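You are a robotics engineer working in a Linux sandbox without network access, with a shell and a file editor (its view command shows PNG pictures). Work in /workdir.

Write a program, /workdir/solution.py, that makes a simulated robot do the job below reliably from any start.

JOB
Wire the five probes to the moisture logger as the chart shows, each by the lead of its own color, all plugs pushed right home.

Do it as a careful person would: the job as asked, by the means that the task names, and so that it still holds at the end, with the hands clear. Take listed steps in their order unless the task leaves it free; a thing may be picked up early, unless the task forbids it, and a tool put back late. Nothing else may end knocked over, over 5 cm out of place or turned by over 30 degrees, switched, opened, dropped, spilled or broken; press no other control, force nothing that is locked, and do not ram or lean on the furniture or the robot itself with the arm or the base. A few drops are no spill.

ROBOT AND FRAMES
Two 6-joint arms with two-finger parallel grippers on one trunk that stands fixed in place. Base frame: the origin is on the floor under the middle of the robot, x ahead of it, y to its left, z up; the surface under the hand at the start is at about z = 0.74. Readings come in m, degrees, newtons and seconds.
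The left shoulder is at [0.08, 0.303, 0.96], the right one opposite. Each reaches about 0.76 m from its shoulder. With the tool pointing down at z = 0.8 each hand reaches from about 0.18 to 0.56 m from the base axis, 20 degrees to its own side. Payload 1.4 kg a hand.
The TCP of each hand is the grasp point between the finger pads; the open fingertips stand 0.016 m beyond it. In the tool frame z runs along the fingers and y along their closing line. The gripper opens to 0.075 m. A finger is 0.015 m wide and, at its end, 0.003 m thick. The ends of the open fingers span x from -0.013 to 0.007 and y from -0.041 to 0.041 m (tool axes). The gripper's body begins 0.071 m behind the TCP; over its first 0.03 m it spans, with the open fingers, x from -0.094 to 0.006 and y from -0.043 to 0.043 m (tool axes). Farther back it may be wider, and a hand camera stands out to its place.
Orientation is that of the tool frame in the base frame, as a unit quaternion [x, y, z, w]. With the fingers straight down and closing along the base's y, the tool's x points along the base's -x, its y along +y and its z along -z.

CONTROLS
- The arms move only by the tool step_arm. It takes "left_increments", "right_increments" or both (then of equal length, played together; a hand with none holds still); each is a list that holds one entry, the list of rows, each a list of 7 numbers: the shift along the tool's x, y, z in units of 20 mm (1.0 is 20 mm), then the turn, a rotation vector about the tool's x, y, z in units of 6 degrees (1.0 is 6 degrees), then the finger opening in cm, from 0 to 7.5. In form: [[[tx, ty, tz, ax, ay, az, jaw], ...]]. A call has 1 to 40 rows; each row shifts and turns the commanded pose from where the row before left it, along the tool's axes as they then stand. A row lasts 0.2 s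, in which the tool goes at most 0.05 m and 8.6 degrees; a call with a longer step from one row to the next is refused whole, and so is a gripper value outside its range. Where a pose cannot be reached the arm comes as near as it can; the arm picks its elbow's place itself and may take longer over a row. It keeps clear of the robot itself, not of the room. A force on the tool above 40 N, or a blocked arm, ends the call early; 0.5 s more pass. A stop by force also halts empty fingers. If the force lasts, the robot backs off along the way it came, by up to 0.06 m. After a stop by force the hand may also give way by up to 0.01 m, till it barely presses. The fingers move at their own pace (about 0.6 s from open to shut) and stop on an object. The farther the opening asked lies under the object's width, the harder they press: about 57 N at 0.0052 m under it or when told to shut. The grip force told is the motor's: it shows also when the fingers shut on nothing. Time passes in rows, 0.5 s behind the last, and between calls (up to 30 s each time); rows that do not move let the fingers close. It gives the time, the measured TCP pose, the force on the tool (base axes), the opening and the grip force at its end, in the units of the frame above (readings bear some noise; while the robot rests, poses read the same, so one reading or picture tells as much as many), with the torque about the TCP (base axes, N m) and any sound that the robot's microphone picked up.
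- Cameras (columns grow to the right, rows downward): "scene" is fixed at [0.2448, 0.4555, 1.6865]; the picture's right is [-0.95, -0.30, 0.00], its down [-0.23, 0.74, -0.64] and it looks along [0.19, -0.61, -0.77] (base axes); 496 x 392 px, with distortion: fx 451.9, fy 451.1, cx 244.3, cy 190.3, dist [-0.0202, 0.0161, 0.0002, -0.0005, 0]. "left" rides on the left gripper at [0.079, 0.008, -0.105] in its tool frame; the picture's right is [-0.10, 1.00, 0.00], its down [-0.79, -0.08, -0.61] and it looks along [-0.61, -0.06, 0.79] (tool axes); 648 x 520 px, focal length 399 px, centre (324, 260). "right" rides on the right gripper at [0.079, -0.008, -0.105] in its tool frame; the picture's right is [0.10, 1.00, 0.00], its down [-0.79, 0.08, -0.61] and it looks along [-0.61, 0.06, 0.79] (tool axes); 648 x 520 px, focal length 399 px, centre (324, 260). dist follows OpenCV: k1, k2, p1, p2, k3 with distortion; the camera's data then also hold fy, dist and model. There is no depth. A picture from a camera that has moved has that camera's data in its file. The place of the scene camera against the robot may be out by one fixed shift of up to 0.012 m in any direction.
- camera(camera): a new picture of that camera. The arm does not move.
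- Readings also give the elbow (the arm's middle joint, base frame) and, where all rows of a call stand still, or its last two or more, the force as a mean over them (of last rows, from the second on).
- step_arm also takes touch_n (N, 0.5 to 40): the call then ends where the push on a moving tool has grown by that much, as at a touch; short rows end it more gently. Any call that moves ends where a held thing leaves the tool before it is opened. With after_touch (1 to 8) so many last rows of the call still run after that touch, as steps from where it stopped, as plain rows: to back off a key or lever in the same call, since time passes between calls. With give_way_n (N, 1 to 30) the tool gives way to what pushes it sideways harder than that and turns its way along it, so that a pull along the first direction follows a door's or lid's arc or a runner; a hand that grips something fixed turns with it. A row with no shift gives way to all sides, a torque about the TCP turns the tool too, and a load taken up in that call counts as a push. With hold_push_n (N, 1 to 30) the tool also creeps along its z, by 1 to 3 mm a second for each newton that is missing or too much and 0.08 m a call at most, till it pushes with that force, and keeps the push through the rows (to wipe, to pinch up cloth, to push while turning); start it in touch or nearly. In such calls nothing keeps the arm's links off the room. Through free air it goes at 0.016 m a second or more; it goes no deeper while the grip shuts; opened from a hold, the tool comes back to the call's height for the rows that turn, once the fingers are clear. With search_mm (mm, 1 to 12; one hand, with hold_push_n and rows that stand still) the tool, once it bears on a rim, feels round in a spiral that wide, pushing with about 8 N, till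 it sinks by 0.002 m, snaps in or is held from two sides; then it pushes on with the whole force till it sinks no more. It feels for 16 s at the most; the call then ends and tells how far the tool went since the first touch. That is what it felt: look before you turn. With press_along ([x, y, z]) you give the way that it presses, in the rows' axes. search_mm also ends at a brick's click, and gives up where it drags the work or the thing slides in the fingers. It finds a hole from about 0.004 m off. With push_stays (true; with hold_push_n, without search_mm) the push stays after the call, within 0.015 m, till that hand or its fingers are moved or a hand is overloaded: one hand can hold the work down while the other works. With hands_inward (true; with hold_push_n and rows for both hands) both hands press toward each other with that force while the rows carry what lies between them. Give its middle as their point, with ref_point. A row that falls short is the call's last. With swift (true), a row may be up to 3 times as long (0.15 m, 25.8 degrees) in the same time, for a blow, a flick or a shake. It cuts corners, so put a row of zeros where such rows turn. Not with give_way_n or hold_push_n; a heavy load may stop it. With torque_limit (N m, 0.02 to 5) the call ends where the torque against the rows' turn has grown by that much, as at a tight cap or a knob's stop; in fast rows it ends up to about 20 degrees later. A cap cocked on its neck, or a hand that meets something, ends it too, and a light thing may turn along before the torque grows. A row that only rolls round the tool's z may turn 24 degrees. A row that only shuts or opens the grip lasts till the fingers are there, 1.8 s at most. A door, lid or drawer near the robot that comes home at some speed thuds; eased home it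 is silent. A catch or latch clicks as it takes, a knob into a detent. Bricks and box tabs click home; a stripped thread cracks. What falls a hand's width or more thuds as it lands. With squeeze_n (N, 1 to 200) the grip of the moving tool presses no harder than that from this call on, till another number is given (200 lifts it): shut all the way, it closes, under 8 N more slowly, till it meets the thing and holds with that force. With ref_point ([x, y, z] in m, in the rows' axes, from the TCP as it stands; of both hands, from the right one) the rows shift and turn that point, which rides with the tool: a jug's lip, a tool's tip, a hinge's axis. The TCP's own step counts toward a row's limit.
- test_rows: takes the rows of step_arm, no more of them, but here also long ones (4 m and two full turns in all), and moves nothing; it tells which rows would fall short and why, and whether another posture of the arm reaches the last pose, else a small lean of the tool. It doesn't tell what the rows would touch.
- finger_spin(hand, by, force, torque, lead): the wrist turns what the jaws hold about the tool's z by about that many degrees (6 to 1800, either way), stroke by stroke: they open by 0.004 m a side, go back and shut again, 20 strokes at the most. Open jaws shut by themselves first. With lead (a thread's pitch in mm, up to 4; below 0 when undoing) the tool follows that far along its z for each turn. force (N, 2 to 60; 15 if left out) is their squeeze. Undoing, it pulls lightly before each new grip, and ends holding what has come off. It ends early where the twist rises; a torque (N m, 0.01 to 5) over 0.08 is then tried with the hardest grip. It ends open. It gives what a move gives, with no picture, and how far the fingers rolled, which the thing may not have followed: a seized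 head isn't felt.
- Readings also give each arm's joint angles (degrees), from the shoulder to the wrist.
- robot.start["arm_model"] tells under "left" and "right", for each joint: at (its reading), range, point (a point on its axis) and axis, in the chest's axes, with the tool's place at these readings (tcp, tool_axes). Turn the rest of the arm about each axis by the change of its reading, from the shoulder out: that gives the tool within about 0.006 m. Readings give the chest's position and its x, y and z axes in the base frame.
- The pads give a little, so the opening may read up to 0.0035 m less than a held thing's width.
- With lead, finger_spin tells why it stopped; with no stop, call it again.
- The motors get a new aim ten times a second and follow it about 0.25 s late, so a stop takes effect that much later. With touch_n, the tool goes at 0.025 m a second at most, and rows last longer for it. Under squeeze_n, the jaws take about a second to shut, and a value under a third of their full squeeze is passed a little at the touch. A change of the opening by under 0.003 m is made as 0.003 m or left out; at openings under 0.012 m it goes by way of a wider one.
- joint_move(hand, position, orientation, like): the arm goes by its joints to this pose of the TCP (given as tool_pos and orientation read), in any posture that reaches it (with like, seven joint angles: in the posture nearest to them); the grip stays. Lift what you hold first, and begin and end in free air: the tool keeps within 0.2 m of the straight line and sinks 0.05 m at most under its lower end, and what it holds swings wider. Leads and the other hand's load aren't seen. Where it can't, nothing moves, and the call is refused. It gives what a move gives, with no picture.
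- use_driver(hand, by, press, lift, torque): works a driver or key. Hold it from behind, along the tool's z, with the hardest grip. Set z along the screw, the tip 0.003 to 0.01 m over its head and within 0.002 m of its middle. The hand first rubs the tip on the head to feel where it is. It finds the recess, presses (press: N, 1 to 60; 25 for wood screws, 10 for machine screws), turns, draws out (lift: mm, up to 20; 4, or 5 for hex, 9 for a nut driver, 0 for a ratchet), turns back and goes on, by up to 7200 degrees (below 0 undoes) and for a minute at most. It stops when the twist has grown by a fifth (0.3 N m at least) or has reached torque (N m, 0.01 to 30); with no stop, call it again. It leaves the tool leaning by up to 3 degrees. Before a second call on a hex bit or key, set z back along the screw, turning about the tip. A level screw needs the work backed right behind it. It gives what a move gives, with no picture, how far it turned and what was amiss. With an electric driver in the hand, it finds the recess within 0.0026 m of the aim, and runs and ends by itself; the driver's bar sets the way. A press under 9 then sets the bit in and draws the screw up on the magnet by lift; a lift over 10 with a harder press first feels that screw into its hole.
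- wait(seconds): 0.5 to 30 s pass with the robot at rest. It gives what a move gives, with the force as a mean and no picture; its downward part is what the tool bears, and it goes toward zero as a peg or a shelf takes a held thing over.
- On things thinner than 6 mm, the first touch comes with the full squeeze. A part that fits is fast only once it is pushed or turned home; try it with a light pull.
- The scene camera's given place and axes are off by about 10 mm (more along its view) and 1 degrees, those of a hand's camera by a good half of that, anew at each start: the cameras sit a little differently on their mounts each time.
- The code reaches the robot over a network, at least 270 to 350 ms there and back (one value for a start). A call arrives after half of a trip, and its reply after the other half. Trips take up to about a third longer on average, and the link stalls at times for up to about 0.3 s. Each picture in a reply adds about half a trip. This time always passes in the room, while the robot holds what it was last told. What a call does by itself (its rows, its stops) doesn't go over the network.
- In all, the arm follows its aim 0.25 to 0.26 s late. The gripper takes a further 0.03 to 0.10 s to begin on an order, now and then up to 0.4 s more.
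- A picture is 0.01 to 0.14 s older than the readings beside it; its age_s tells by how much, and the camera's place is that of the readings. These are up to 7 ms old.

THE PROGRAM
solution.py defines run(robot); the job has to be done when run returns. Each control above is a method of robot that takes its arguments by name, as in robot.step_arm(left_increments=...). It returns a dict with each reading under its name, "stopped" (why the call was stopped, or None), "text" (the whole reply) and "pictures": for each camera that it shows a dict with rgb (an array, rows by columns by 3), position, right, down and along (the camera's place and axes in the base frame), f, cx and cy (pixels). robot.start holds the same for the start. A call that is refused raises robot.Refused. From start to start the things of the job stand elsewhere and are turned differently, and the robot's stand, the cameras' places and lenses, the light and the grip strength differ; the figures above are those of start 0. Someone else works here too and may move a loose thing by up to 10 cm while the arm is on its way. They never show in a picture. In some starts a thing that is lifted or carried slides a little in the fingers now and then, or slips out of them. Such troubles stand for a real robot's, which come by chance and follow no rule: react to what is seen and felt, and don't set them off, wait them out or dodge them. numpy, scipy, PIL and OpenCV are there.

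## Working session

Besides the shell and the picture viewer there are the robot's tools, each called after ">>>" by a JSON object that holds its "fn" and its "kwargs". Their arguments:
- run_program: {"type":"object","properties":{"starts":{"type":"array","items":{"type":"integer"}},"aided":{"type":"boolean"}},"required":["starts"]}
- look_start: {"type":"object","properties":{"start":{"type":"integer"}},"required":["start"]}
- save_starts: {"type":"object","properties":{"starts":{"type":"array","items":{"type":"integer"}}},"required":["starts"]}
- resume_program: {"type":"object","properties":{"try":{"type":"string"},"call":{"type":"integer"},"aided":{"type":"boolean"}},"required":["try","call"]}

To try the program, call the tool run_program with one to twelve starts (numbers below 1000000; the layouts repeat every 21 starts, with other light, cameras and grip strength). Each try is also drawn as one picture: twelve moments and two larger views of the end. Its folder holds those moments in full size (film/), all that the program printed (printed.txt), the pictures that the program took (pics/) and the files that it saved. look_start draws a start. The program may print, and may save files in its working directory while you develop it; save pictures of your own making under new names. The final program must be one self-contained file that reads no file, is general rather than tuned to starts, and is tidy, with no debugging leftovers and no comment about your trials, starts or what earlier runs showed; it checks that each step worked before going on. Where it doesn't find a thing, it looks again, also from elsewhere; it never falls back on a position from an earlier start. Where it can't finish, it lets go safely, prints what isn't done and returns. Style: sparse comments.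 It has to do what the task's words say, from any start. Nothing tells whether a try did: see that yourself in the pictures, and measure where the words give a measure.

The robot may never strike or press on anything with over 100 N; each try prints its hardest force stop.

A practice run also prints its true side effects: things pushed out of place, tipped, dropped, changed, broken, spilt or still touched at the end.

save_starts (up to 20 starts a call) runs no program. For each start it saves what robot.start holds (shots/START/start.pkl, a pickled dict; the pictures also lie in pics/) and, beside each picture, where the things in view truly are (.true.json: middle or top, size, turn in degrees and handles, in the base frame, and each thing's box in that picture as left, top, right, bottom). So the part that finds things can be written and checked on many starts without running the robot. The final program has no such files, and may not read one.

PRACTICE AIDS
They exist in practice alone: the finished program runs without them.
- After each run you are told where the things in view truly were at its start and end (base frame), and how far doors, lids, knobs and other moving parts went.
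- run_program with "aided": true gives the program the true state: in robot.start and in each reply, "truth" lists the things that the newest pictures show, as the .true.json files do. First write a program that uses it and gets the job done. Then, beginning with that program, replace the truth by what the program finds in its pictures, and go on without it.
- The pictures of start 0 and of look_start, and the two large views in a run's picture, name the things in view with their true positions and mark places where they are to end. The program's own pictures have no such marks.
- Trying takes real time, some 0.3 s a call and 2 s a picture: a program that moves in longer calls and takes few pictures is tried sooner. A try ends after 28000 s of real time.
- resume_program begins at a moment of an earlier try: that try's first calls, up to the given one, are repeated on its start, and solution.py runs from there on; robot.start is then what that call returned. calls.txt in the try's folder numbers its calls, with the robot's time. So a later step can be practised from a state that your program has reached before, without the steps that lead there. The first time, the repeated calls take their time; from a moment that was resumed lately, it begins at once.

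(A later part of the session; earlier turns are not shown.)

```bash
cd /workdir && sed -n 330,640p src/job.py
```

```text
                log('! LOST')
                return False
        return True

    def hoist(self, arm, lay):
        """Lift a loose lead till it hangs clear of everything, swing it over and let it down."""
        p, first = arm.pose()[0] + 0.08 * UP, lay.poses[0][0]
        top, over = (hanging_pose(arm, at_height(point, HOIST_Z), lay.roll)[0] for point in (p, first))
        log('hoist', lay.line[0] * 1000, lay.line[-1] * 1000, round(lay.cost, 1), np.degrees([roll_of(arm), lay.roll]))
        return self.convey(arm, glide(arm, (p, roll_of(arm)), (at_height(p, HOIST_Z), lay.roll), 16),
                           glide(arm, (top, lay.roll), (over, lay.roll), int(8 + 45 * norm(over - top))),
                           glide(arm, (over, lay.roll), (first, lay.roll), 8), lay.poses)

    def draw_out(self, arm, anchor, way, lay):
        """Lift the held cord round its seated plug, neither taut nor slack, and lay the loose plug down."""
        reach, dome = way - 0.055, []
        ends = (np.r_[arm.pose()[0], roll_of(arm)], np.r_[lay.poses[0][0], lay.roll])
        for *point, roll in np.linspace(*ends, 24):
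            offset = flat(point - anchor)
            offset *= min(0.8 * reach / max(norm(offset), 0.01), 1)
            dome.append(hanging_pose(arm, anchor + offset + np.sqrt(reach ** 2 - offset @ offset) * UP, roll))
        log('draw', lay.line[3] * 1000, round(lay.cost, 1), np.degrees([ends[0][3], lay.roll]))
        return self.convey(arm, dome, lay.poses)

    def put_down(self, arm, colour, end, plug):
        """Lay the plug that the arm may still hold beside the logger."""
        lay = self.plan_put_down(arm, colour, end, plug) if arm.holds() else Lay(np.inf)
        log('put down', round(lay.cost, 1), lay.poses and (lay.line[0] * 1000, (lay.line[0] - lay.line[1])[:2] * 4000))
        done = False
        if lay.poses and self.bench.anchor(colour) is None:
            done = self.hoist(arm, lay)
        elif lay.poses:
            (p, R), = lay.poses
            done = (arm.travel(p + lay.line[1] - lay.line[0] + 0.06 * UP, R) and arm.move(p + 0.02 * UP, R, rest=0)
                    and arm.move(p, R, 0.008))
        self.leave(arm, colour, lay.line[1:2] if done else None)

    def move_by_plug(self, colour, end, planned):
        grasp = self.pick_up(planned, colour)
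        if grasp:
            self.put_down(grasp.arm, colour, end, gripped(grasp))

    def move_by_cord(self, colour, planned, way, lay):
        arm, anchor = planned.arm, self.bench.anchor(colour)
        if not self.pick_up(planned, colour):
            return
        if anchor is None:
            self.leave(arm, colour, lay.line[[9, 14]] if self.hoist(arm, lay) else None)
        else:
            self.leave(arm, colour, lay.line[3:4] if self.draw_out(arm, anchor, way, lay) else None)

    def drag(self, arm, lay):
        """Set the shut fingertips down behind a cord and draw them over the table."""
        log('drag', arm.side, lay.line * 1000, round(lay.cost, 1), 'lean', np.degrees(np.arccos(-lay.poses[0][1][2, 2])).round())
        p, R = lay.poses[0]
        self.bench.tried.append(lay.line[0])
        self.use(arm).settle()
        arm.jaw = 2.4
        if not arm.travel(p + 0.03 * UP, R):
            return
        arm.grip(0, 2)
        log("  look", arm.look().n)
        arm.move(p + 0.002 * UP, R, 0.008)
        for _ in range(6):
            if arm.rise(-0.004) > -0.002:
                break
        sink = (arm.pose()[0][2] - p[2] - 0.01) * UP
        arm.follow([pose for (a, A), (b, B) in zip(lay.poses, lay.poses[1:]) for pose in arm.line((a + sink, A), (b + sink, B), 0.007)])
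        log("  look", arm.look().n)
        p, R = arm.pose()
        arm.move(p + 0.04 * UP, R, 0.012, 0)

    def sight_plug(self, arm, colour):
        """How the plug sits in the fingers, looked at from more than one place if need be; None if it is gone."""
        for _ in range(3):
            if not arm.holds(PLUG):
                break
            plug = find_held(arm.look(), colour)
            if plug is not None:
                return plug
            p, R = arm.pose()
            arm.move(p + 0.03 * UP + 0.03 * unit(arm.base - flat(p)), R)
        return None

    def lever(self, arm, colour, wall, held, goal, overlap):
        """One stroke against a wall with the plug held loosely, looking now and then how far it has come round."""
        inward, path = wall[1], functools.partial(pivot_path, wall, held, goal, overlap)
        (p,), (R,) = pivot_path(wall, held, goal, 0, [held])
        go = arm.move if norm(arm.pose()[0] - p) < 0.1 else arm.travel
        if not (go(p - 0.02 * inward + 0.06 * UP, R) and arm.move(p - 0.015 * inward, R, 0.015, 0)):
            return
        arm.grip(0, 2, squeeze_n=PARAM.get('squeeze', 5))
        aim, step, angle = held, max(held - goal - 18, 10), 90
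        while angle > goal + 3 and aim > goal - (16 if angle < 90 else 3) and arm.holds(PLUG):
            if not arm.follow(list(zip(*path(np.linspace(aim, aim - step, int(step / 4) + 2))))):
                break
            aim -= step
            log('  stage', round(aim))
            plug = find_held(arm.look(), colour, -10, 54)
            angle = 90 if plug is None else angle_of(plug)
            step = np.clip(0.7 * (angle - goal), 4, 11)
        p, R = arm.pose()
        arm.move(p - 0.02 * inward, R, 0.01, 0)
        arm.grip(0, 2, squeeze_n=200)
        arm.move(p - 0.03 * inward + 0.065 * UP, R)

    def stand_up(self, arm, colour, held, goal):
        """Lever the plug against a wall until it points nearly along the fingers."""
        plug = find_held(arm.look(), colour, held - 8, held + 8) or held_at(held)
        for stroke in range(4):
            wall = plan_pivot(arm, self.bench, colour, held, goal, arm.pose()[0])[1]
            if wall is None or not arm.holds(PLUG):
                break
            log('wall', wall[0] * 1000, wall[1][:2] * 100, wall[2], 'goal', goal)
            self.lever(arm, colour, wall, held, goal, 0.012 + 0.004 * stroke - (norm(plug[0] - PINCH) + 0.002 - LEVER) / 2)
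            plug = self.sight_plug(arm, colour)
            if plug is None or angle_of(plug) < goal + 8 + 2 * stroke:
                break
            held = angle_of(plug) + 4
        arm.held = plug
        return plug is not None and 3 < angle_of(plug) < 46

    def sight_hole(self, arm, colour, end, trail):
        """Hold the plug upright over its hole. Gives the hole's place and the pattern round it, or None."""
        bench = self.bench
        for attempt in range(4):
            hole = bench.hole(colour, end)
            cost, R = plan_seat(arm, bench, hole, arm.held, turn(UP * (0, 0, 1.2, -1.2)[attempt]) @ trail)
            if cost == np.inf or not arm.travel(hole + 0.022 * UP - R @ arm.held[0], R):
                return None
            view, angle = arm.look(), angle_of(arm.held)
            bench.note(view)
            plug = find_held(view, colour, -10, 54)
            if plug is not None and plug[2] > arm.held[2] - 0.3:
                arm.held = plug
            if abs(angle_of(arm.held) - angle) > 2.5 and not attempt:
                continue
            seen = find_hole(view, hole, 0.012) if norm(bench.hole(colour, end) - hole) < 0.008 else None
            log('  hole', view.n, None if seen is None else (seen - hole) * 1000, 'seat', round(cost, 1), true_held(view, colour))
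            if seen is not None:
                grid = level_grid(seen, 0, (0.018, 0.018), 0.0003)
                return seen, pattern(view, grid, lengths(grid - seen) < 0.002 + (PORT_RADIUS if end == "port" else SOCKET_RADIUS))
            arm.move(hole + 0.12 * UP - R @ arm.held[0], R)
            bench.note(arm.look())
        return None

    def insert(self, arm, colour, end, trail):
        """Set the pin down, see how far off the hole it is and set it down again, till it sinks in; then push it home."""
        sighted = self.sight_hole(arm, colour, end, trail)
        if sighted is None:
            return False
        hole, patch = sighted
        R = arm.pose()[1]
        away = unit(flat(hole - arm.eye(*arm.pose())[0]))
        aside = np.cross(UP, away)

        def offset():
            view = arm.look()
            score, shift = match(pattern(view, level_grid(hole, 0, (0.028, 0.028), 0.0003)), patch)
            miss = view.on_plane(view.project(arm.tip()), hole[2]) - hole - 0.0003 * np.r_[shift, 0]
            log('  offset', view.n, np.array([miss @ away, miss @ aside]) * 1000, 'score', round(float(score), 2), 'shift', shift * 0.3, 'tip', (arm.tip() - hole) * 1000, true_held(view, colour))
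            return miss

        arc, target = arm.jacobian()[:, 1], hole + 0.003 * away + 0.002 * aside
        arm.move(target + 0.01 * arc / arc[2] - R @ arm.held[0], R, 0.008)
        arm.snapped, level, near = False, None, 0
        for _ in range(12):
            if not arm.holds(PLUG):
                return False
            if level:
                arm.steer(target)
            arm.touch_down(level or hole[2], bool(level))
            miss, z = offset(), arm.tip()[2]
            level = z if level is None or abs(z - level - 0.001) < 0.003 or z > level else level
            if abs(miss @ aside) < 0.0025 and miss @ away < 0.0025:
                if 0.0006 < norm(miss) < 0.0025:
                    arm.press(-4 * UP - 2 * unit(miss))
                arm.press(-12 * UP, 3)
                log('  pressed', round((arm.tip()[2] - level) * 1000, 1))
                if arm.snapped or (arm.tip()[2] < level - 0.0035 and offset() @ away < -0.003):
                    return self.push_home(arm, hole, away, level)
                arm.press(-UP, 2)
                miss = offset()
                if arm.tip()[2] < level - 0.0015 and miss @ away < -0.0025:
                    return self.push_home(arm, hole, away, level)
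                near += norm(miss) < 0.0012
            target = arm.tip() - miss + 0.0004 * min(near, 4) * turn(UP * 2.4 * near) @ away
            arm.rise(level + 0.005 - arm.tip()[2] + 0.01 * (miss @ away < -0.006))
        return False

    def push_home(self, arm, hole, away, level):
        """Push ever harder, rocking the plug, until it snaps in. Where it sticks part way, grip it anew."""
        pivot, aside = hole - 0.004 * UP, np.cross(UP, away)
        rocks = ((21, -3, 0), (25, -3, 0), (25, -6, 0), (25, 0, 0), (25, 3, 0), (25, -9, 0), (25, -4, 4), (25, -4, -4),
                 (25, -12, 0), (29, -6, 0), (33, -3, 0), (36, 0, 0))
        for _ in range(3):
            for force in (16, 21):
                if not arm.snapped:
                    arm.press(-force * UP, 2)
                    log('  push', force, 0, 0, arm.snapped)
            p, R = arm.pose()
            for force, a, b in rocks:
                if arm.snapped or not arm.holds(PLUG):
                    break
                tilt = turn(np.radians(a) * aside + np.radians(b) * away)
                arm.press(-force * UP, 2, arm.joints(pivot + tilt @ (p - pivot), tilt @ R))
                log('  push', force, a, b, arm.snapped)
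            arm.press(0 * UP, 2)
            log('  pushed', arm.snapped, 'depth', round((level - arm.tip()[2]) * 1000, 1))
            if arm.snapped or arm.tip()[2] > level - 0.005 or not arm.holds(PLUG):
                break
            arm.grip(1.9, 2)
            arm.grip(0, 3)
        return arm.snapped

    def seat(self, arm, colour, end, trail):
        """Insert the held plug; if that fails, see anew how it sits in the fingers and try once more."""
        for _ in range(2):
            if self.insert(arm, colour, end, trail):
                return True
            p, R = arm.pose()
            arm.move(p + 0.03 * UP, R, 0.006, 0)
            plug = self.sight_plug(arm, colour)
            if plug is None or not 3 < angle_of(plug) < 46:
                break
            arm.held = plug
        return False

    def plug_in(self, colour, end, planned, goal):
        arm, bench, grasp = planned.arm, self.bench, self.pick_up(planned, colour)
        if grasp is None:
            return
        trail, places = heading(0), []
        ready = self.stand_up(arm, colour, angle_of(gripped(grasp)), goal)
        if ready and bench.anchor(colour) is None:
            lay = plan_trail(arm, bench, colour, end, arm.held, self.seats(colour, other(end)))
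            trail, places = unit(lay.line[1] - lay.line[0]), [lay.line[3]]
            ready = self.hoist(arm, lay)
        if ready and self.seat(arm, colour, end, trail):
            bench.seated.add((colour, end))
            bench.tried, bench.doubted = [], []
            log('SEATED', colour, end)
            self.leave(arm, colour, places)
        else:
            log('FAILED', colour, end)
            self.put_down(arm, colour, end, arm.held or gripped(grasp))

    def advance(self, colour, end, limit):
        """Plug in if the cost of that is under the limit; else bring the lead to a better place and return False."""
        bench = self.bench
        for look in (self.locate, self.search):
            views = look(colour)
            cost, grasp, goal = self.plan_plugging(colour, end)
            log('plan', colour, end, round(cost, 1))
            if cost < limit:
                self.plug_in(colour, end, grasp, goal)
                return True
            grasp = self.plan_by_plug(colour, end)
            if grasp.cost < 18:
                self.move_by_plug(colour, end, grasp)
                return False
        traced, cord, drags = self.traced(colour, views), Grasp(np.inf), []
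        if len(traced[0]):
            bench.cords[colour] = traced[0]
            cord, way, lay = self.plan_by_cord(colour, end, views, traced)
            if bench.anchor(colour) is None and min(cord.cost + 4, grasp.cost) > 22:
                drags = [(arm, drag) for arm in self.arms for drag in [plan_drag(arm, bench, *traced)] if drag.poses]
        if drags:
            self.drag(*min(drags, key=lambda drag: drag[1].cost))
        elif cord.cost + 4 < grasp.cost:
            self.move_by_cord(colour, cord, way, lay)
        elif grasp.arm:
            self.move_by_plug(colour, end, grasp)
        return False

    def open_ends(self, colour):
        return [end for end in ENDS if (colour, end) not in self.bench.seated]

    def wire(self, colour):
        moves = 0
        for _ in range(12):
            if not self.open_ends(colour) or moves > 6:
                break
            checkpoint(self)
            moves = 0 if self.advance(colour, self.open_ends(colour)[0], 9 + 4 * moves) else moves + 1

    def order(self):
        """The leads that lie nearest come first, as their places are needed for laying out the others."""
        def rank(colour):
            depth = max((place[0] for place in self.bench.places[colour]), default=1)
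            return 200 * depth + min(self.plan_plugging(colour, ENDS[0])[0], 20)

        return sorted((colour for colour in COLOURS if self.open_ends(colour)), key=rank)


def run(robot):
    job = Job(Spy(robot)) if not RESUME else restore(robot)
    try:
        if not job.bench.wiring:
            job.survey()
        for colour in job.order() * 2:
            job.wire(colour)
        job.inspect(job.bench.ports()[2] + [0.06, 0, 0], 0.3, (0, 60, -60))
        job.park(job.busy)
        print("open:", [(colour, end) for colour in COLOURS for end in job.open_ends(colour)])
    except Unfinished as reason:
        print("Not finished:", reason)
    finally:
        dump(job)
```

```bash
cd /workdir && cat dg.py ed.py nv.py build.sh param; ls runs | tail -30; python3 dg.py 026_start1 | head -150
```

```text
import sys,re,glob
def nums(s): return [float(x) for x in re.findall(r'-?\d+\.?\d*(?:e-?\d+)?',s)]
for run in sys.argv[1:]:
  for d in sorted(glob.glob(f'runs/{run}*')) if not run[-1].isdigit() or '_' not in run else [f'runs/{run}']:
    print('==',d); line=''; off=0; pushes=[]
    for l in open(d+'/log.txt'):
        l=l.rstrip(); t=l.strip()
        if l.startswith('#'):
            if 'stopped' in l: line+=f' STOP@{l.split()[0][1:]}'
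            elif 'reach' in l: line+=f' REACH@{l.split()[0][1:]}'
            continue
        if t.startswith('CHECKPOINT'):
            if line: print(line)
            line=t.split()[1]; off=0
        elif t.startswith('located'):
            a=t.split('TRUE')[0]; P=re.findall(r'\[([^\]]*)\]\[([^\]]*)\]',a)
            import math
            line+=' '+t.split()[1][0]+' '+''.join('(%d,%d>%d)'%(*nums(p)[:2],math.degrees(math.atan2(*nums(q)[::-1]))) for p,q in P)+'v'+re.search(r'(\d+) views',t).group(1)
        elif t.startswith('plan'): line+=' '+t.split()[2]+':'+t.split()[3]
        elif t.startswith('grasp'): w=t.split(); line+=' G'+w[1][0].upper()+{'0.002':'c','0.003':'n'}.get(w[2],'')+'%s'%str([int(x) for x in nums(t.split('cost')[1])[1:4]]).replace(' ','')
        elif t.startswith(('off ','off2','off3')): line+='%s'%str([int(round(x)) for x in nums(t[4:])[:3]]).replace(' ','')
        elif t.startswith('holds False'): line+=' MISS'
        elif t.startswith('put down'): n=nums(t); line+=' put'+(str([int(x) for x in n[1:3]]).replace(' ','') if len(n)>2 else ' NONE')
        elif t.startswith('hoist'): line+=' HO'
        elif t.startswith('draw'): line+=' DRAW'
        elif t.startswith('drag'): line+=' DRAG'+str([int(x) for x in nums(t)[:6]]).replace(' ','')
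        elif t.startswith('traced'): line+=' tr'+t.split()[-1]
        elif t.startswith('seen') and 'None' in t: line+=' unseen'
        elif t.startswith('wall'): line+=' W'
        elif t.startswith('held'): line+=' %d'%nums(t)[1]+('?' if 0<float(re.search(r'score (\S+)',t).group(1))<6.5 else '')
        elif t.startswith('not held'): line+=' notheld'
        elif t.startswith('hole'): line+=' H'+('-' if 'None' in t else ''); line+=('t'+re.search(r'tilt (\d+)',t).group(1) if 'tilt' in t else '')
        elif t.startswith('offset'): line+='.'
        elif t.startswith('push '): line+='p'
        elif t.split()[0] in('SEATED','FAILED'): line+=' '+t.split()[0]
        elif t.startswith('SOCKET'): line+=' sock'
        elif t.startswith('LOGGER'): line+=' logger'
        elif t.startswith('!'): line+=' '+t
    print(line)
def sub(f,a,b,n=1):
    s=open(f'/workdir/src/{f}.py').read(); assert s.count(a)>=1,(f,a); open(f'/workdir/src/{f}.py','w').write(s.replace(a,b) if n==0 else s.replace(a,b,n))
def between(f,a,b,new):
    s=open(f'/workdir/src/{f}.py').read(); i=s.index(a); j=s.index(b,i) if b else len(s); open(f'/workdir/src/{f}.py','w').write(s[:i]+new+s[j:])
from dev import *
# nv.py run:n ... : the first picture at or after call n
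ims=[];labels=[]
for a in sys.argv[1:]:
    if ':' not in a: continue
    run,ns=a.split(':'); run=run.replace('.','_start')
    N=[d['n'] for d in pickle.load(open(f'runs/{run}/state.pkl','rb'))['views']]
    want={min(n for n in N if n>=int(x)) for x in ns.split(',')}
    job,V=load(run,want)
    for v in V: ims.append(bgr(v)[:400,64:584]); labels.append(f'{run[9:]}:{v.n}')
mont(ims,'v/a.png',3,0.85,labels)
#!/bin/bash
cd /workdir; cat src/core.py src/dbg.py src/view.py src/arm.py src/see.py src/bench.py src/plan.py src/job.py $@ > solution.py; python3 -c "import ast;ast.parse(open('solution.py').read())"
{'limit':1400}
021_start8
021_start9
022_start10
022_start11
022_start12
022_start13
022_start14
022_start15
022_start16
022_start17
022_start5
022_start9
023_start11
023_start14
023_start5
023_start9
024_start12
024_start14
024_start15
024_start5
024_start6
025_start14
025_start35
025_start5
026_start0
026_start1
026_start10
026_start12
026_start15
026_start3
== runs/026_start1
54 b (355,-391>80)(402,-397>81)v1 port:0.5 GR[0,0,15][-2,-2,1][-1,-5,1] 67 W 29? 22? 26? 26 HO 27 Ht1...pp SEATED
106 b (380,-445>-110)v1 probe:2.6 GR[0,0,0][0,3,3][1,2,3] 82? W 12 51 W 5? 17 42 W 31? 16 41 W 33? 11 41 45 Ht5..... STOP@184p STOP@186p STOP@188p STOP@190p STOP@192p STOP@194p SEATED
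198 y (340,217>92)(389,220>92)v1 port:15.3 GR[180,0,-33][0,-3,-2][0,1,-2] put[361,-392] HO
225 logger y (362,-429>122)v1 port:3.5 GR[-12,0,0] unseen[1,-1,2][2,-3,2] 87 W 54 21 43 W 27? 33? 10? 34 W 30? 36? 33 HO logger 37 35 Ht2...pppp SEATED
303 y (349,-494>-99)v1 probe:1.0 GR[0,0,15][-2,2,1][-2,3,1] 67 W -6? -5? -4? 36 W 22? 20? -6 25 23 Ht1....pp SEATED
368 w (462,240>84)(509,236>84)v1 port:29.1 GL[180,0,0][-1,0,6][-1,3,6] put[367,0] HO
392 w (367,32>-74)v1 port:2.0 GR[0,0,8][0,0,0][1,4,0] 76 W 37? 44? -9? 28 HO logger 26 Ht1.....p SEATED
458 w (378,48>119)v1 probe:1.3 GR[0,0,0][1,-1,1][1,-3,2] 85 W 28? 20? 14? 50 W 51? 38? 51? 34 W 42? 51? 35 W 52? 47? 32 36 Ht8...ppp STOP@544ppppp SEATED
552 r (539,-532>105)(585,-516>108)v1 port:13.7 GR[0,-8,-12][1,1,2][2,-1,2] put[374,-352] HO
572 logger r (368,-382>115)v1 port:1.8 GR[0,0,8][0,-2,1][1,-4,2] 76 W 13? 4? 2? 28 HO 29 Ht2...ppp SEATED
623 r (358,-549>-70)v1 probe:4.9 GR[24,0,15][-2,0,1][-1,2,1] 70 W 28? 22? 33? 28 30 Ht2....ppp SEATED
679 g (628,-141>111)v1 port:13.0 GR[0,-16,-12][3,-1,2][3,-4,3] put[376,-365] HO
700 g (370,-395>71)v1 port:0.2 GR[0,0,15][-1,-2,1][-1,-4,1] 67 W -3? 29? 32? 27 HO 25 H-t5 27 H-t5 30 Ht5...pppp SEATED
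761 g (290,73>117)v1 probe:-2.0 GL[0,0,15][0,0,1][1,-1,1] 67 W 13? 45? 31? 30 33 32 Ht2..ppp SEATED logger
```

```bash
cd /workdir && sed -n '/CHECKPOINT 106/,/CHECKPOINT 198/p' runs/026_start1/log.txt | cut -c1-220
```

```text
CHECKPOINT 106
#107 right t 280.8 p [ 329.3 -466.   919.4] lag [-0.  -1.2  0.6 -0.7 -0.5 -0.4] F [ 5.6 -2.7  0.4] open 74.8 0.1 elbow 92.9 92.9 
#108 pic right p [ 329.3 -466.   919.4]
located blue [ 380.8 -445.6  746.5][-34.7 -93.8] 1 views TRUE [ 394. -117.  797.]1 [ 387. -442.  750.]69
    option right [ 380.8 -445.6  746.5] seat 0.6 22 grasp 1.5 usual 2.4 extra 2.6
plan blue probe 2.6
grasp right 0.0065 [ 380.8 -445.6  746.5] cost 1.5 [-0.  0.  0.] 0.031
#110 right t 288.5 p [ 380.4 -443.7  813.7] lag [ 0.3  0.8  0.5 -0.4  0.6 -0.7] F [ 1.1 -0.7  2.6] open 30.9 0.2 elbow 108.8 108.9 
#111 pic right p [ 379.4 -446.   813.7]
  seen 111 (array([-3.3,  3.2,  0. ]), array([-16.7, -98.6]))
#112 right t 290.8 p [ 375.2 -443.   777.9] lag [ 0.4  0.7  0.7 -0.8  0.5 -0.8] F [ 0.1 -0.7  2.3] open 30.9 0.2 elbow 114.6 114.6 
#113 pic right p [ 375.2 -443.   777.9]
  seen 113 (array([-0. ,  1.1,  0. ]), array([-16.8, -98.6]))
#114 right t 292.6 p [ 376.4 -439.1  768.4] lag [ 0.3  0.9  0.6 -0.7 -0.5  0.7] F [-0.3 -0.7  2.6] open 30.9 0.1 elbow 115.4 115.3 
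#115 right t 294.4 p [ 375.1 -439.1  753.5] lag [ 0.2  1.3  0.8 -1.6  0.3  0.3] F [-1.1  0.5  4.8] open 30.9 0.5 elbow 115.8 115.8 
#116 right t 295.9 p [ 375.3 -438.7  752.9] lag [ 0.1  2.1  1.  -2.7 -0.9 -0.6] F [-2.2  0.6 10.3] open 30.9 0.4 elbow 115.8 115.7 
#117 right t 297.3 p [ 374.9 -439.4  752.9] lag [ 0.   2.7  0.  -0.3 -0.1 -0. ] F [-4.9  1.6 10. ] open 30.9 0.6 elbow 115.5 115.5 
  off [0.5 2.8 3.1]
#118 right t 299.9 p [ 375.5 -440.4  752.6] lag [ 0.1  2.5  0.3 -0.3 -0.3 -0.2] F [-5.3  2.2  9.1] open 12.2 17.7 elbow 115.2 115.2 
#119 right t 301.2 p [ 375.9 -440.1  752.7] lag [ 0.   2.4  0.5 -0.6 -0.3 -0.1] F [-4.   1.1  5.9] open 11.8 54.5 elbow 115.1 115.0 
  off3 [1.  1.7 3.3]
#120 right t 303.6 p [ 379.2 -438.6  814.9] lag [ 0.1 -1.4 -0.8  0.7 -0.3 -0.2] F [-1.2  0.6 -3.9] open 11.8 52.9 elbow 111.9 111.9 
  holds True 0.0118
#121 pic right p [ 379.2 -438.6  814.9]
  held 121 blue alpha 82.0 [1.8 0.5] score 5.2 TRUE 70/112
wall [ 377.5 -332.3  749. ] [  1.9 100. ] [30.] goal 22
#122 right t 311.2 p [ 376.4 -375.4  831.7] lag [ 0.4  0.8 -1.   0.7  0.9  0.9] F [-5.7 -0.7  0.4] open 11.8 53.2 elbow 116.7 116.7 
#123 right t 312.9 p [ 371.7 -370.7  771.9] lag [ 0.4  0.9  0.7 -1.6  0.8  0.8] F [ 0.9 -0.9  2.6] open 11.8 53.3 elbow 121.2 121.2 
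#124 right t 314.3 p [ 375.4 -370.7  771.9] lag [ 0.3  0.8  0.6 -0.7  0.6  0.6] F [ 1.5 -0.7  1.9] open 12.4 5.8 elbow 121.3 121.2 
#125 right t 318.4 p [ 377.  -343.2  790.8] lag [ 0.4 -1.7 -0.7  0.5 -3.6 -0.5] F [ 0.1 -0.6 -4.5] open 12.6 6.4 elbow 119.1 119.0 
  stage 40
#126 pic right p [ 377.  -343.2  790.8]
  held 126 blue alpha 12.0 [-5.5 -0.3] score 7.0 TRUE -2/44
#127 right t 320.4 p [ 378.8 -357.2  791.9] lag [-0.2 -1.4  0.9 -0.8 -0.5 -0.9] F [ 5.4 -0.2 -1.7] open 12.6 6.5 elbow 119.1 118.9 
#128 right t 321.6 p [ 378.6 -354.7  791.8] lag [-0.1 -1.3  0.7 -0.6 -0.4 -0.3] F [ 5.1  1.1 -2.4] open 11.8 57.1 elbow 119.1 119.1 
#129 right t 323.4 p [ 377.3 -371.4  856.4] lag [-0.6 -1.1 -0.9  0.4  0.7 -1. ] F [-1.1  0.7 -2.8] open 11.8 56.4 elbow 112.5 112.6 
#130 pic right p [ 377.3 -371.4  856.4]
  held 130 blue alpha 51.0 [1.5 0.4] score 8.5 TRUE -2/44
wall [ 377.5 -332.3  749. ] [  1.9 100. ] [14] goal 22
#131 right t 325.8 p [ 376.7 -370.   841.5] lag [-0.4  0.5  1.1 -1.1 -0.6 -0.5] F [0.4 1.1 2. ] open 11.8 56.7 elbow 113.6 113.4 
#132 right t 327.4 p [ 371.9 -362.7  781.9] lag [ 0.3  0.8  0.8 -1.9  0.7  0.6] F [-0.1 -1.3  3. ] open 11.8 56.8 elbow 119.2 119.1 
#133 right t 328.7 p [ 375.5 -365.8  781.4] lag [ 0.3  0.7  0.8 -0.9  0.6  0.5] F [-1.1 -0.4  3.3] open 12.4 8.6 elbow 119.2 119.1 
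#134 right t 330.9 p [ 377.1 -342.   787.5] lag [ 1.1 -1.8 -0.6  0.5 -2.8  0.6] F [-1.5 -3.3 -4.6] open 12.4 8.4 elbow 119.1 119.0 
  stage 40
#135 pic right p [ 377.1 -342.   787.5]
  held 135 blue alpha 5.0 [-8.4 -0.4] score 6.4 TRUE -4/40
#136 right t 333.4 p [ 378.1 -336.   792.9] lag [ 1.2 -1.5 -0.6  0.5 -3.9  0.4] F [ 0.2 -4.5 -5.1] open 12.4 8.4 elbow 118.8 118.8 
  stage 29
#137 pic right p [ 378.1 -336.   792.9]
  held 137 blue alpha 17.5 [-3.6  0.1] score 7.4 TRUE -3/37
#138 right t 335.6 p [ 379.2 -349.2  793.2] lag [-0.1  1.  -0.9 -0.9 -0.4 -0.8] F [-5.8  1.4  0.9] open 12.4 9.2 elbow 118.5 118.5 
#139 right t 336.8 p [ 380.6 -349.4  792.3] lag [-0.1  0.8 -0.8 -0.6 -0.4 -0.5] F [-6.4  1.6  0.4] open 12.0 57.1 elbow 118.2 118.3 
#140 right t 338.7 p [ 377.8 -368.7  858.6] lag [-0.1 -1.1 -0.8  0.5  0.9 -0.3] F [-0.8  1.1 -2.7] open 11.8 56.8 elbow 112.0 111.8 
#141 pic right p [ 377.8 -368.7  858.6]
  held 141 blue alpha 42.5 [0.9 0.5] score 9.7 TRUE -4/38
wall [ 377.5 -332.3  749. ] [  1.9 100. ] [14] goal 22
#142 right t 340.7 p [ 374.7 -369.8  844. ] lag [-0.1  0.7  0.8 -0.9 -0.7 -0.7] F [1.3 1.4 3.2] open 11.8 56.5 elbow 113.6 113.6 
#143 right t 342.3 p [ 372.  -361.8  785.1] lag [ 0.5  0.8  1.  -2.  -0.4  0.7] F [ 0.6 -1.   2.5] open 11.8 56.9 elbow 119.0 118.9 
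#144 right t 343.6 p [ 377.2 -361.8  784.6] lag [ 0.5  0.8  0.8 -0.6 -0.2  0.6] F [1.3 0.3 3. ] open 12.4 9.3 elbow 119.1 119.1 
#145 right t 345.6 p [ 377.4 -335.7  788.4] lag [ 1.2 -1.7 -0.6  0.5 -2.6  0.6] F [-0.7 -4.  -3.9] open 12.4 8.5 elbow 119.0 119.0 
  stage 36
#146 pic right p [ 377.4 -335.7  788.4]
  held 146 blue alpha 31.0 [-0.6  0.3] score 5.9 TRUE -3/37
#147 right t 348.2 p [ 378.3 -328.8  792.9] lag [ 1.1 -1.6 -0.6  0.5 -3.7  0.3] F [-1.5 -4.8 -5. ] open 12.4 8.7 elbow 118.7 118.7 
  stage 26
#148 pic right p [ 378.3 -328.8  792.9]
  held 148 blue alpha 16.0 [-3.9  0. ] score 7.6 TRUE -2/36
#149 right t 350.2 p [ 380.6 -342.1  795.9] lag [-0.3 -1.2 -0.4 -0.9 -0.6 -1. ] F [ 1.   0.9 -2.6] open 12.4 8.7 elbow 118.6 118.5 
#150 right t 351.5 p [ 381.3 -339.7  795.9] lag [-0.3 -1.1 -0.5 -0.7 -0.6 -0.6] F [-0.6  0.1 -3.5] open 11.8 56.5 elbow 118.6 118.5 
#151 right t 353.3 p [ 379.9 -359.   858.8] lag [-0.2 -1.4 -0.4  0.4  0.9 -0.4] F [-1.1  0.  -3.6] open 11.8 56.7 elbow 111.7 111.5 
#152 pic right p [ 379.9 -359.   858.8]
  held 152 blue alpha 41.5 [0.9 0.5] score 9.8 TRUE -3/37
wall [ 377.5 -332.3  749. ] [  1.9 100. ] [14] goal 22
#153 right t 355.5 p [ 376.2 -365.4  844.4] lag [-0.4  0.6  0.9 -1.  -0.6 -0.9] F [0.  0.2 2.6] open 11.8 57.1 elbow 113.5 113.4 
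#154 right t 357.1 p [ 372.6 -359.   785.2] lag [ 0.4  0.8  0.9 -1.8  0.7  0.8] F [-0.2 -0.8  1.9] open 11.8 57.7 elbow 119.0 119.0 
#155 right t 358.4 p [ 376.  -361.8  784.1] lag [ 0.4  0.6  0.9 -0.8  0.6  0.7] F [-0.8 -0.3  3. ] open 12.4 8.6 elbow 119.1 119.0 
#156 right t 360.4 p [ 377.1 -328.8  787.8] lag [ 1.  -1.8 -0.8  0.7 -2.1  0.5] F [-0.4 -4.2 -5.1] open 12.4 8.7 elbow 119.2 119.1 
  stage 36
#157 pic right p [ 377.1 -328.8  787.8]
  held 157 blue alpha 33.5 [-0.3  0.5] score 6.2 TRUE -2/36
#158 right t 363.1 p [ 377.7 -324.3  792.5] lag [ 1.3 -1.5 -0.9  0.8 -3.5  0.5] F [-0.7 -4.7 -4.7] open 12.4 8.7 elbow 119.0 118.9 
  stage 24
#159 pic right p [ 377.7 -324.3  792.5]
  held 159 blue alpha 11.5 [-5.2 -0.1] score 7.2 TRUE -2/36
#160 right t 365.1 p [ 380.2 -338.2  794. ] lag [-0.2 -1.5 -0.6 -0.9 -0.5 -0.9] F [-0.4  1.2 -3.3] open 12.4 8.7 elbow 118.7 118.6 
#161 right t 366.4 p [ 380.8 -335.8  794.2] lag [-0.2 -1.5 -0.5 -0.9 -0.3 -0.3] F [ 0.6  0.9 -3. ] open 11.8 57.1 elbow 118.6 118.5 
#162 right t 368.2 p [ 379.2 -354.9  857.5] lag [-0.1 -1.4 -0.7  0.7  1.  -0.4] F [-0.4  0.5 -3.5] open 11.8 56.6 elbow 112.2 112.1 
#163 pic right p [ 379.2 -354.9  857.5]
  held 163 blue alpha 41.0 [0.6 0.5] score 10.0 TRUE -2/36
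#164 right t 377.6 p [487.4 -76.3 936.8] lag [ 0.4  0.8  1.3 -2.6 -0.5 -0.4] F [ 0.5 -0.3  2.8] open 12.0 56.9 elbow 93.0 92.9 
#165 right t 379.4 p [491.4 -77.3 865.3] lag [ 0.3  0.8  1.1 -1.5 -0.5 -0.4] F [1.9 0.  2.9] open 12.0 57.1 elbow 102.8 102.8 
#166 pic right p [491.4 -77.3 865.3]
  held 166 blue alpha 45.0 [1.5 0.2] score 7.9 TRUE 36/46
  hole 166 [-1.4 -0.3 -0. ] seat 0.8 true [0.501, -0.072, 0.858] tilt 5 yaw 16.0
#167 right t 381.7 p [495.4 -75.2 854.3] lag [ 0.5  1.  -0.9 -1.3  0.6  0.7] F [-7.  -4.   1.5] open 12.0 56.3 elbow 101.9 101.7 
#168 right t 383.1 p [493.6 -77.4 844.6] lag [ 0.1  1.3 -0.3  0.1  0.1 -0. ] F [-4.3 -1.4  0.6] open 12.0 57.0 elbow 101.9 101.9 
#169 right t 384.6 p [494.  -77.9 843.7] lag [ 0.1  1.6 -0.1 -0.1  0.1  0. ] F [-5.  -3.3  2.9] open 12.0 56.9 elbow 101.9 101.8 
#170 pic right p [494.  -77.9 843.7]
  offset 170 [-3.6  0.3] score 0.46 shift [ 1.5 -2.1] tip [ 1.3 -2.  -1.9] true [0.502, -0.071, 0.836] tilt 3 yaw 17.0
#171 right t 386.7 p [491.1 -79.9 839.9] lag [ 0.   5.   3.5  8.7  0.5 -0.1] F [-1.   0.3 13.1] open 12.0 56.7 elbow 102.0 102.0 
  pressed -3.9
#172 pic right p [491.1 -79.9 839.9]
  offset 172 [-1.9  0.7] score 0.19 shift [-8.9 -9.2] tip [-2.  -4.3 -5.8] true [0.502, -0.071, 0.836] tilt 3 yaw 17.0
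#173 right t 389.1 p [493.8 -78.5 843.5] lag [ 0.   1.3  0.8  1.9  0.2 -0.1] F [-0.9 -0.3  5. ] open 12.0 57.4 elbow 101.9 101.9 
#174 pic right p [493.8 -78.5 843.5]
  offset 174 [-3.5  0.3] score 0.46 shift [ 0.9 -3. ] tip [ 1.1 -2.6 -2.1] true [0.502, -0.071, 0.836] tilt 3 yaw 17.0
#175 right t 391.3 p [494.6 -78.2 845.3] lag [-0.  -1.4 -0.1  0.  -0.1 -0.1] F [ 4.2  1.8 -2.8] open 12.0 57.0 elbow 101.8 101.8 
  steer [-8.3 -0.2]
#176 right t 393.4 p [494.8 -78.3 844.8] lag [ 0.  -0.1 -0.2 -1.4  0.  -0. ] F [-3.6 -1.6 -0.7] open 12.0 57.3 elbow 101.8 101.9 
  steer [-7.5 -0.8]
#177 right t 395.5 p [498.1 -75.7 846.9] lag [-0.  -0.  -0.1 -1.1 -0.4 -0.1] F [-2.3  0.1  0.5] open 12.0 56.4 elbow 101.8 101.8 
  steer [3.9 2. ]
#178 right t 397.5 p [498.5 -76.4 846.9] lag [ 0.  -0.  -0.1  0.9  0.7  0.1] F [-1.  -0.8  0.1] open 12.0 57.2 elbow 101.8 101.7 
  steer [ 3.9 -0.5]
#179 right t 399.5 p [496.9 -76.9 846.1] lag [-0.   0.1 -0.3  1.   0.1 -0.1] F [-3.1 -1.3 -0.5] open 12.0 57.0 elbow 101.7 101.8 
#180 right t 401.0 p [496.6 -77.2 842.5] lag [-0.   1.1  0.1 -0.2 -0.  -0.1] F [-3.6 -0.8  1.2] open 12.0 57.0 elbow 101.8 101.6 
#181 pic right p [496.6 -77.2 842.5]
  offset 181 [-3.6 -0. ] score 0.48 shift [ 2.2 -2.1] tip [ 4.1 -1.1 -3.1] true [0.504, -0.07, 0.834] tilt 3 yaw 17.0
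#182 right t 403.1 p [493.1 -77.9 832.8] lag [-0.2  4.2  3.5  9.3  0.6 -0.2] F [ 2.   1.2 10.5] open 12.0 56.6 elbow 101.9 101.8 
  pressed -9.7
#183 pic right p [491.5 -74.9 832.8]
  offset 183 [-18.5   2.9] score 0.18 shift [-3.9 -3.9] tip [ -1.7   0.9 -12.8] true [0.504, -0.07, 0.828] tilt 3 yaw 17.0
#184 right t 405.6 p [494.3 -73.5 834. ] lag [ 0.   6.5  4.6 12.5  0.9 -0.4] F [-0.4 -1.1  2.2] open 12.0 57.4 elbow 101.8 101.7 ['stopped in row 3 (right hand): the arm was blocked; the commanded pose is now the measure
  push 16 0 0 False
#186 right t 409.4 p [493.2 -73.2 831.7] lag [-0.1  8.   5.8 15.6  0.9 -0.4] F [1.1 1.3 3.5] open 12.0 57.1 elbow 101.8 101.8 ['stopped in row 7 (right hand): the arm was blocked; the commanded pose is now the measured o
  push 21 0 0 False
#188 right t 413.2 p [493.1 -72.3 832.5] lag [ 0.3  6.5  5.6 14.7 -0.3  0.2] F [ 0.2 -0.6  1.8] open 12.0 58.1 elbow 106.1 106.1 ['stopped in row 7 (right hand): the arm was blocked; the commanded pose is now the measure
  push 21 -3 0 False
#190 right t 417.2 p [494.  -75.5 831.6] lag [ 0.3  9.6  6.8 20.7  0.1 -0.5] F [ 0.  -0.7  2. ] open 12.0 56.4 elbow 106.2 106.1 ['stopped in row 8 (right hand): the arm was blocked; the commanded pose is now the measure
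  push 25 -3 0 False
#192 right t 421.1 p [494.1 -76.6 831.3] lag [-0.1  9.4  7.2 19.1 -0.4  0.3] F [-0.4  0.2  3.1] open 12.0 56.7 elbow 109.8 109.8 ['stopped in row 7 (right hand): the arm was blocked; the commanded pose is now the measure
  push 25 -6 0 False
#194 right t 425.3 p [496.4 -74.3 829.1] lag [ 0.3  8.9  6.  21.7  1.1 -0.9] F [ 0.  -1.   3.5] open 12.0 57.3 elbow 100.9 100.9 ['heard: snap', 'stopped in row 9 (right hand): the arm was blocked; the commanded pose is 
  push 25 0 0 True
#196 right t 427.8 p [497.7 -74.4 830.5] lag [ 0.  0.  0. -0.  0.  0.] F [-0.6 -0.7  1. ] open 12.0 56.5 elbow 100.9 100.8 
  pushed True depth 12.1
SEATED blue probe
#197 right t 428.8 p [497.8 -74.5 830.5] lag [ 0.1  0.   0.  -0.1  0.   0. ] F [-0.2  0.   0.5] open 23.7 0.1 elbow 100.9 100.8 
#198 right t 430.6 p [498.8 -74.2 877. ] lag [ 0.1 -1.4 -1.5  1.6 -0.   0.1] F [-1.4 -1.3 -4.5] open 23.9 0.0 elbow 96.4 96.3 
CHECKPOINT 198
```

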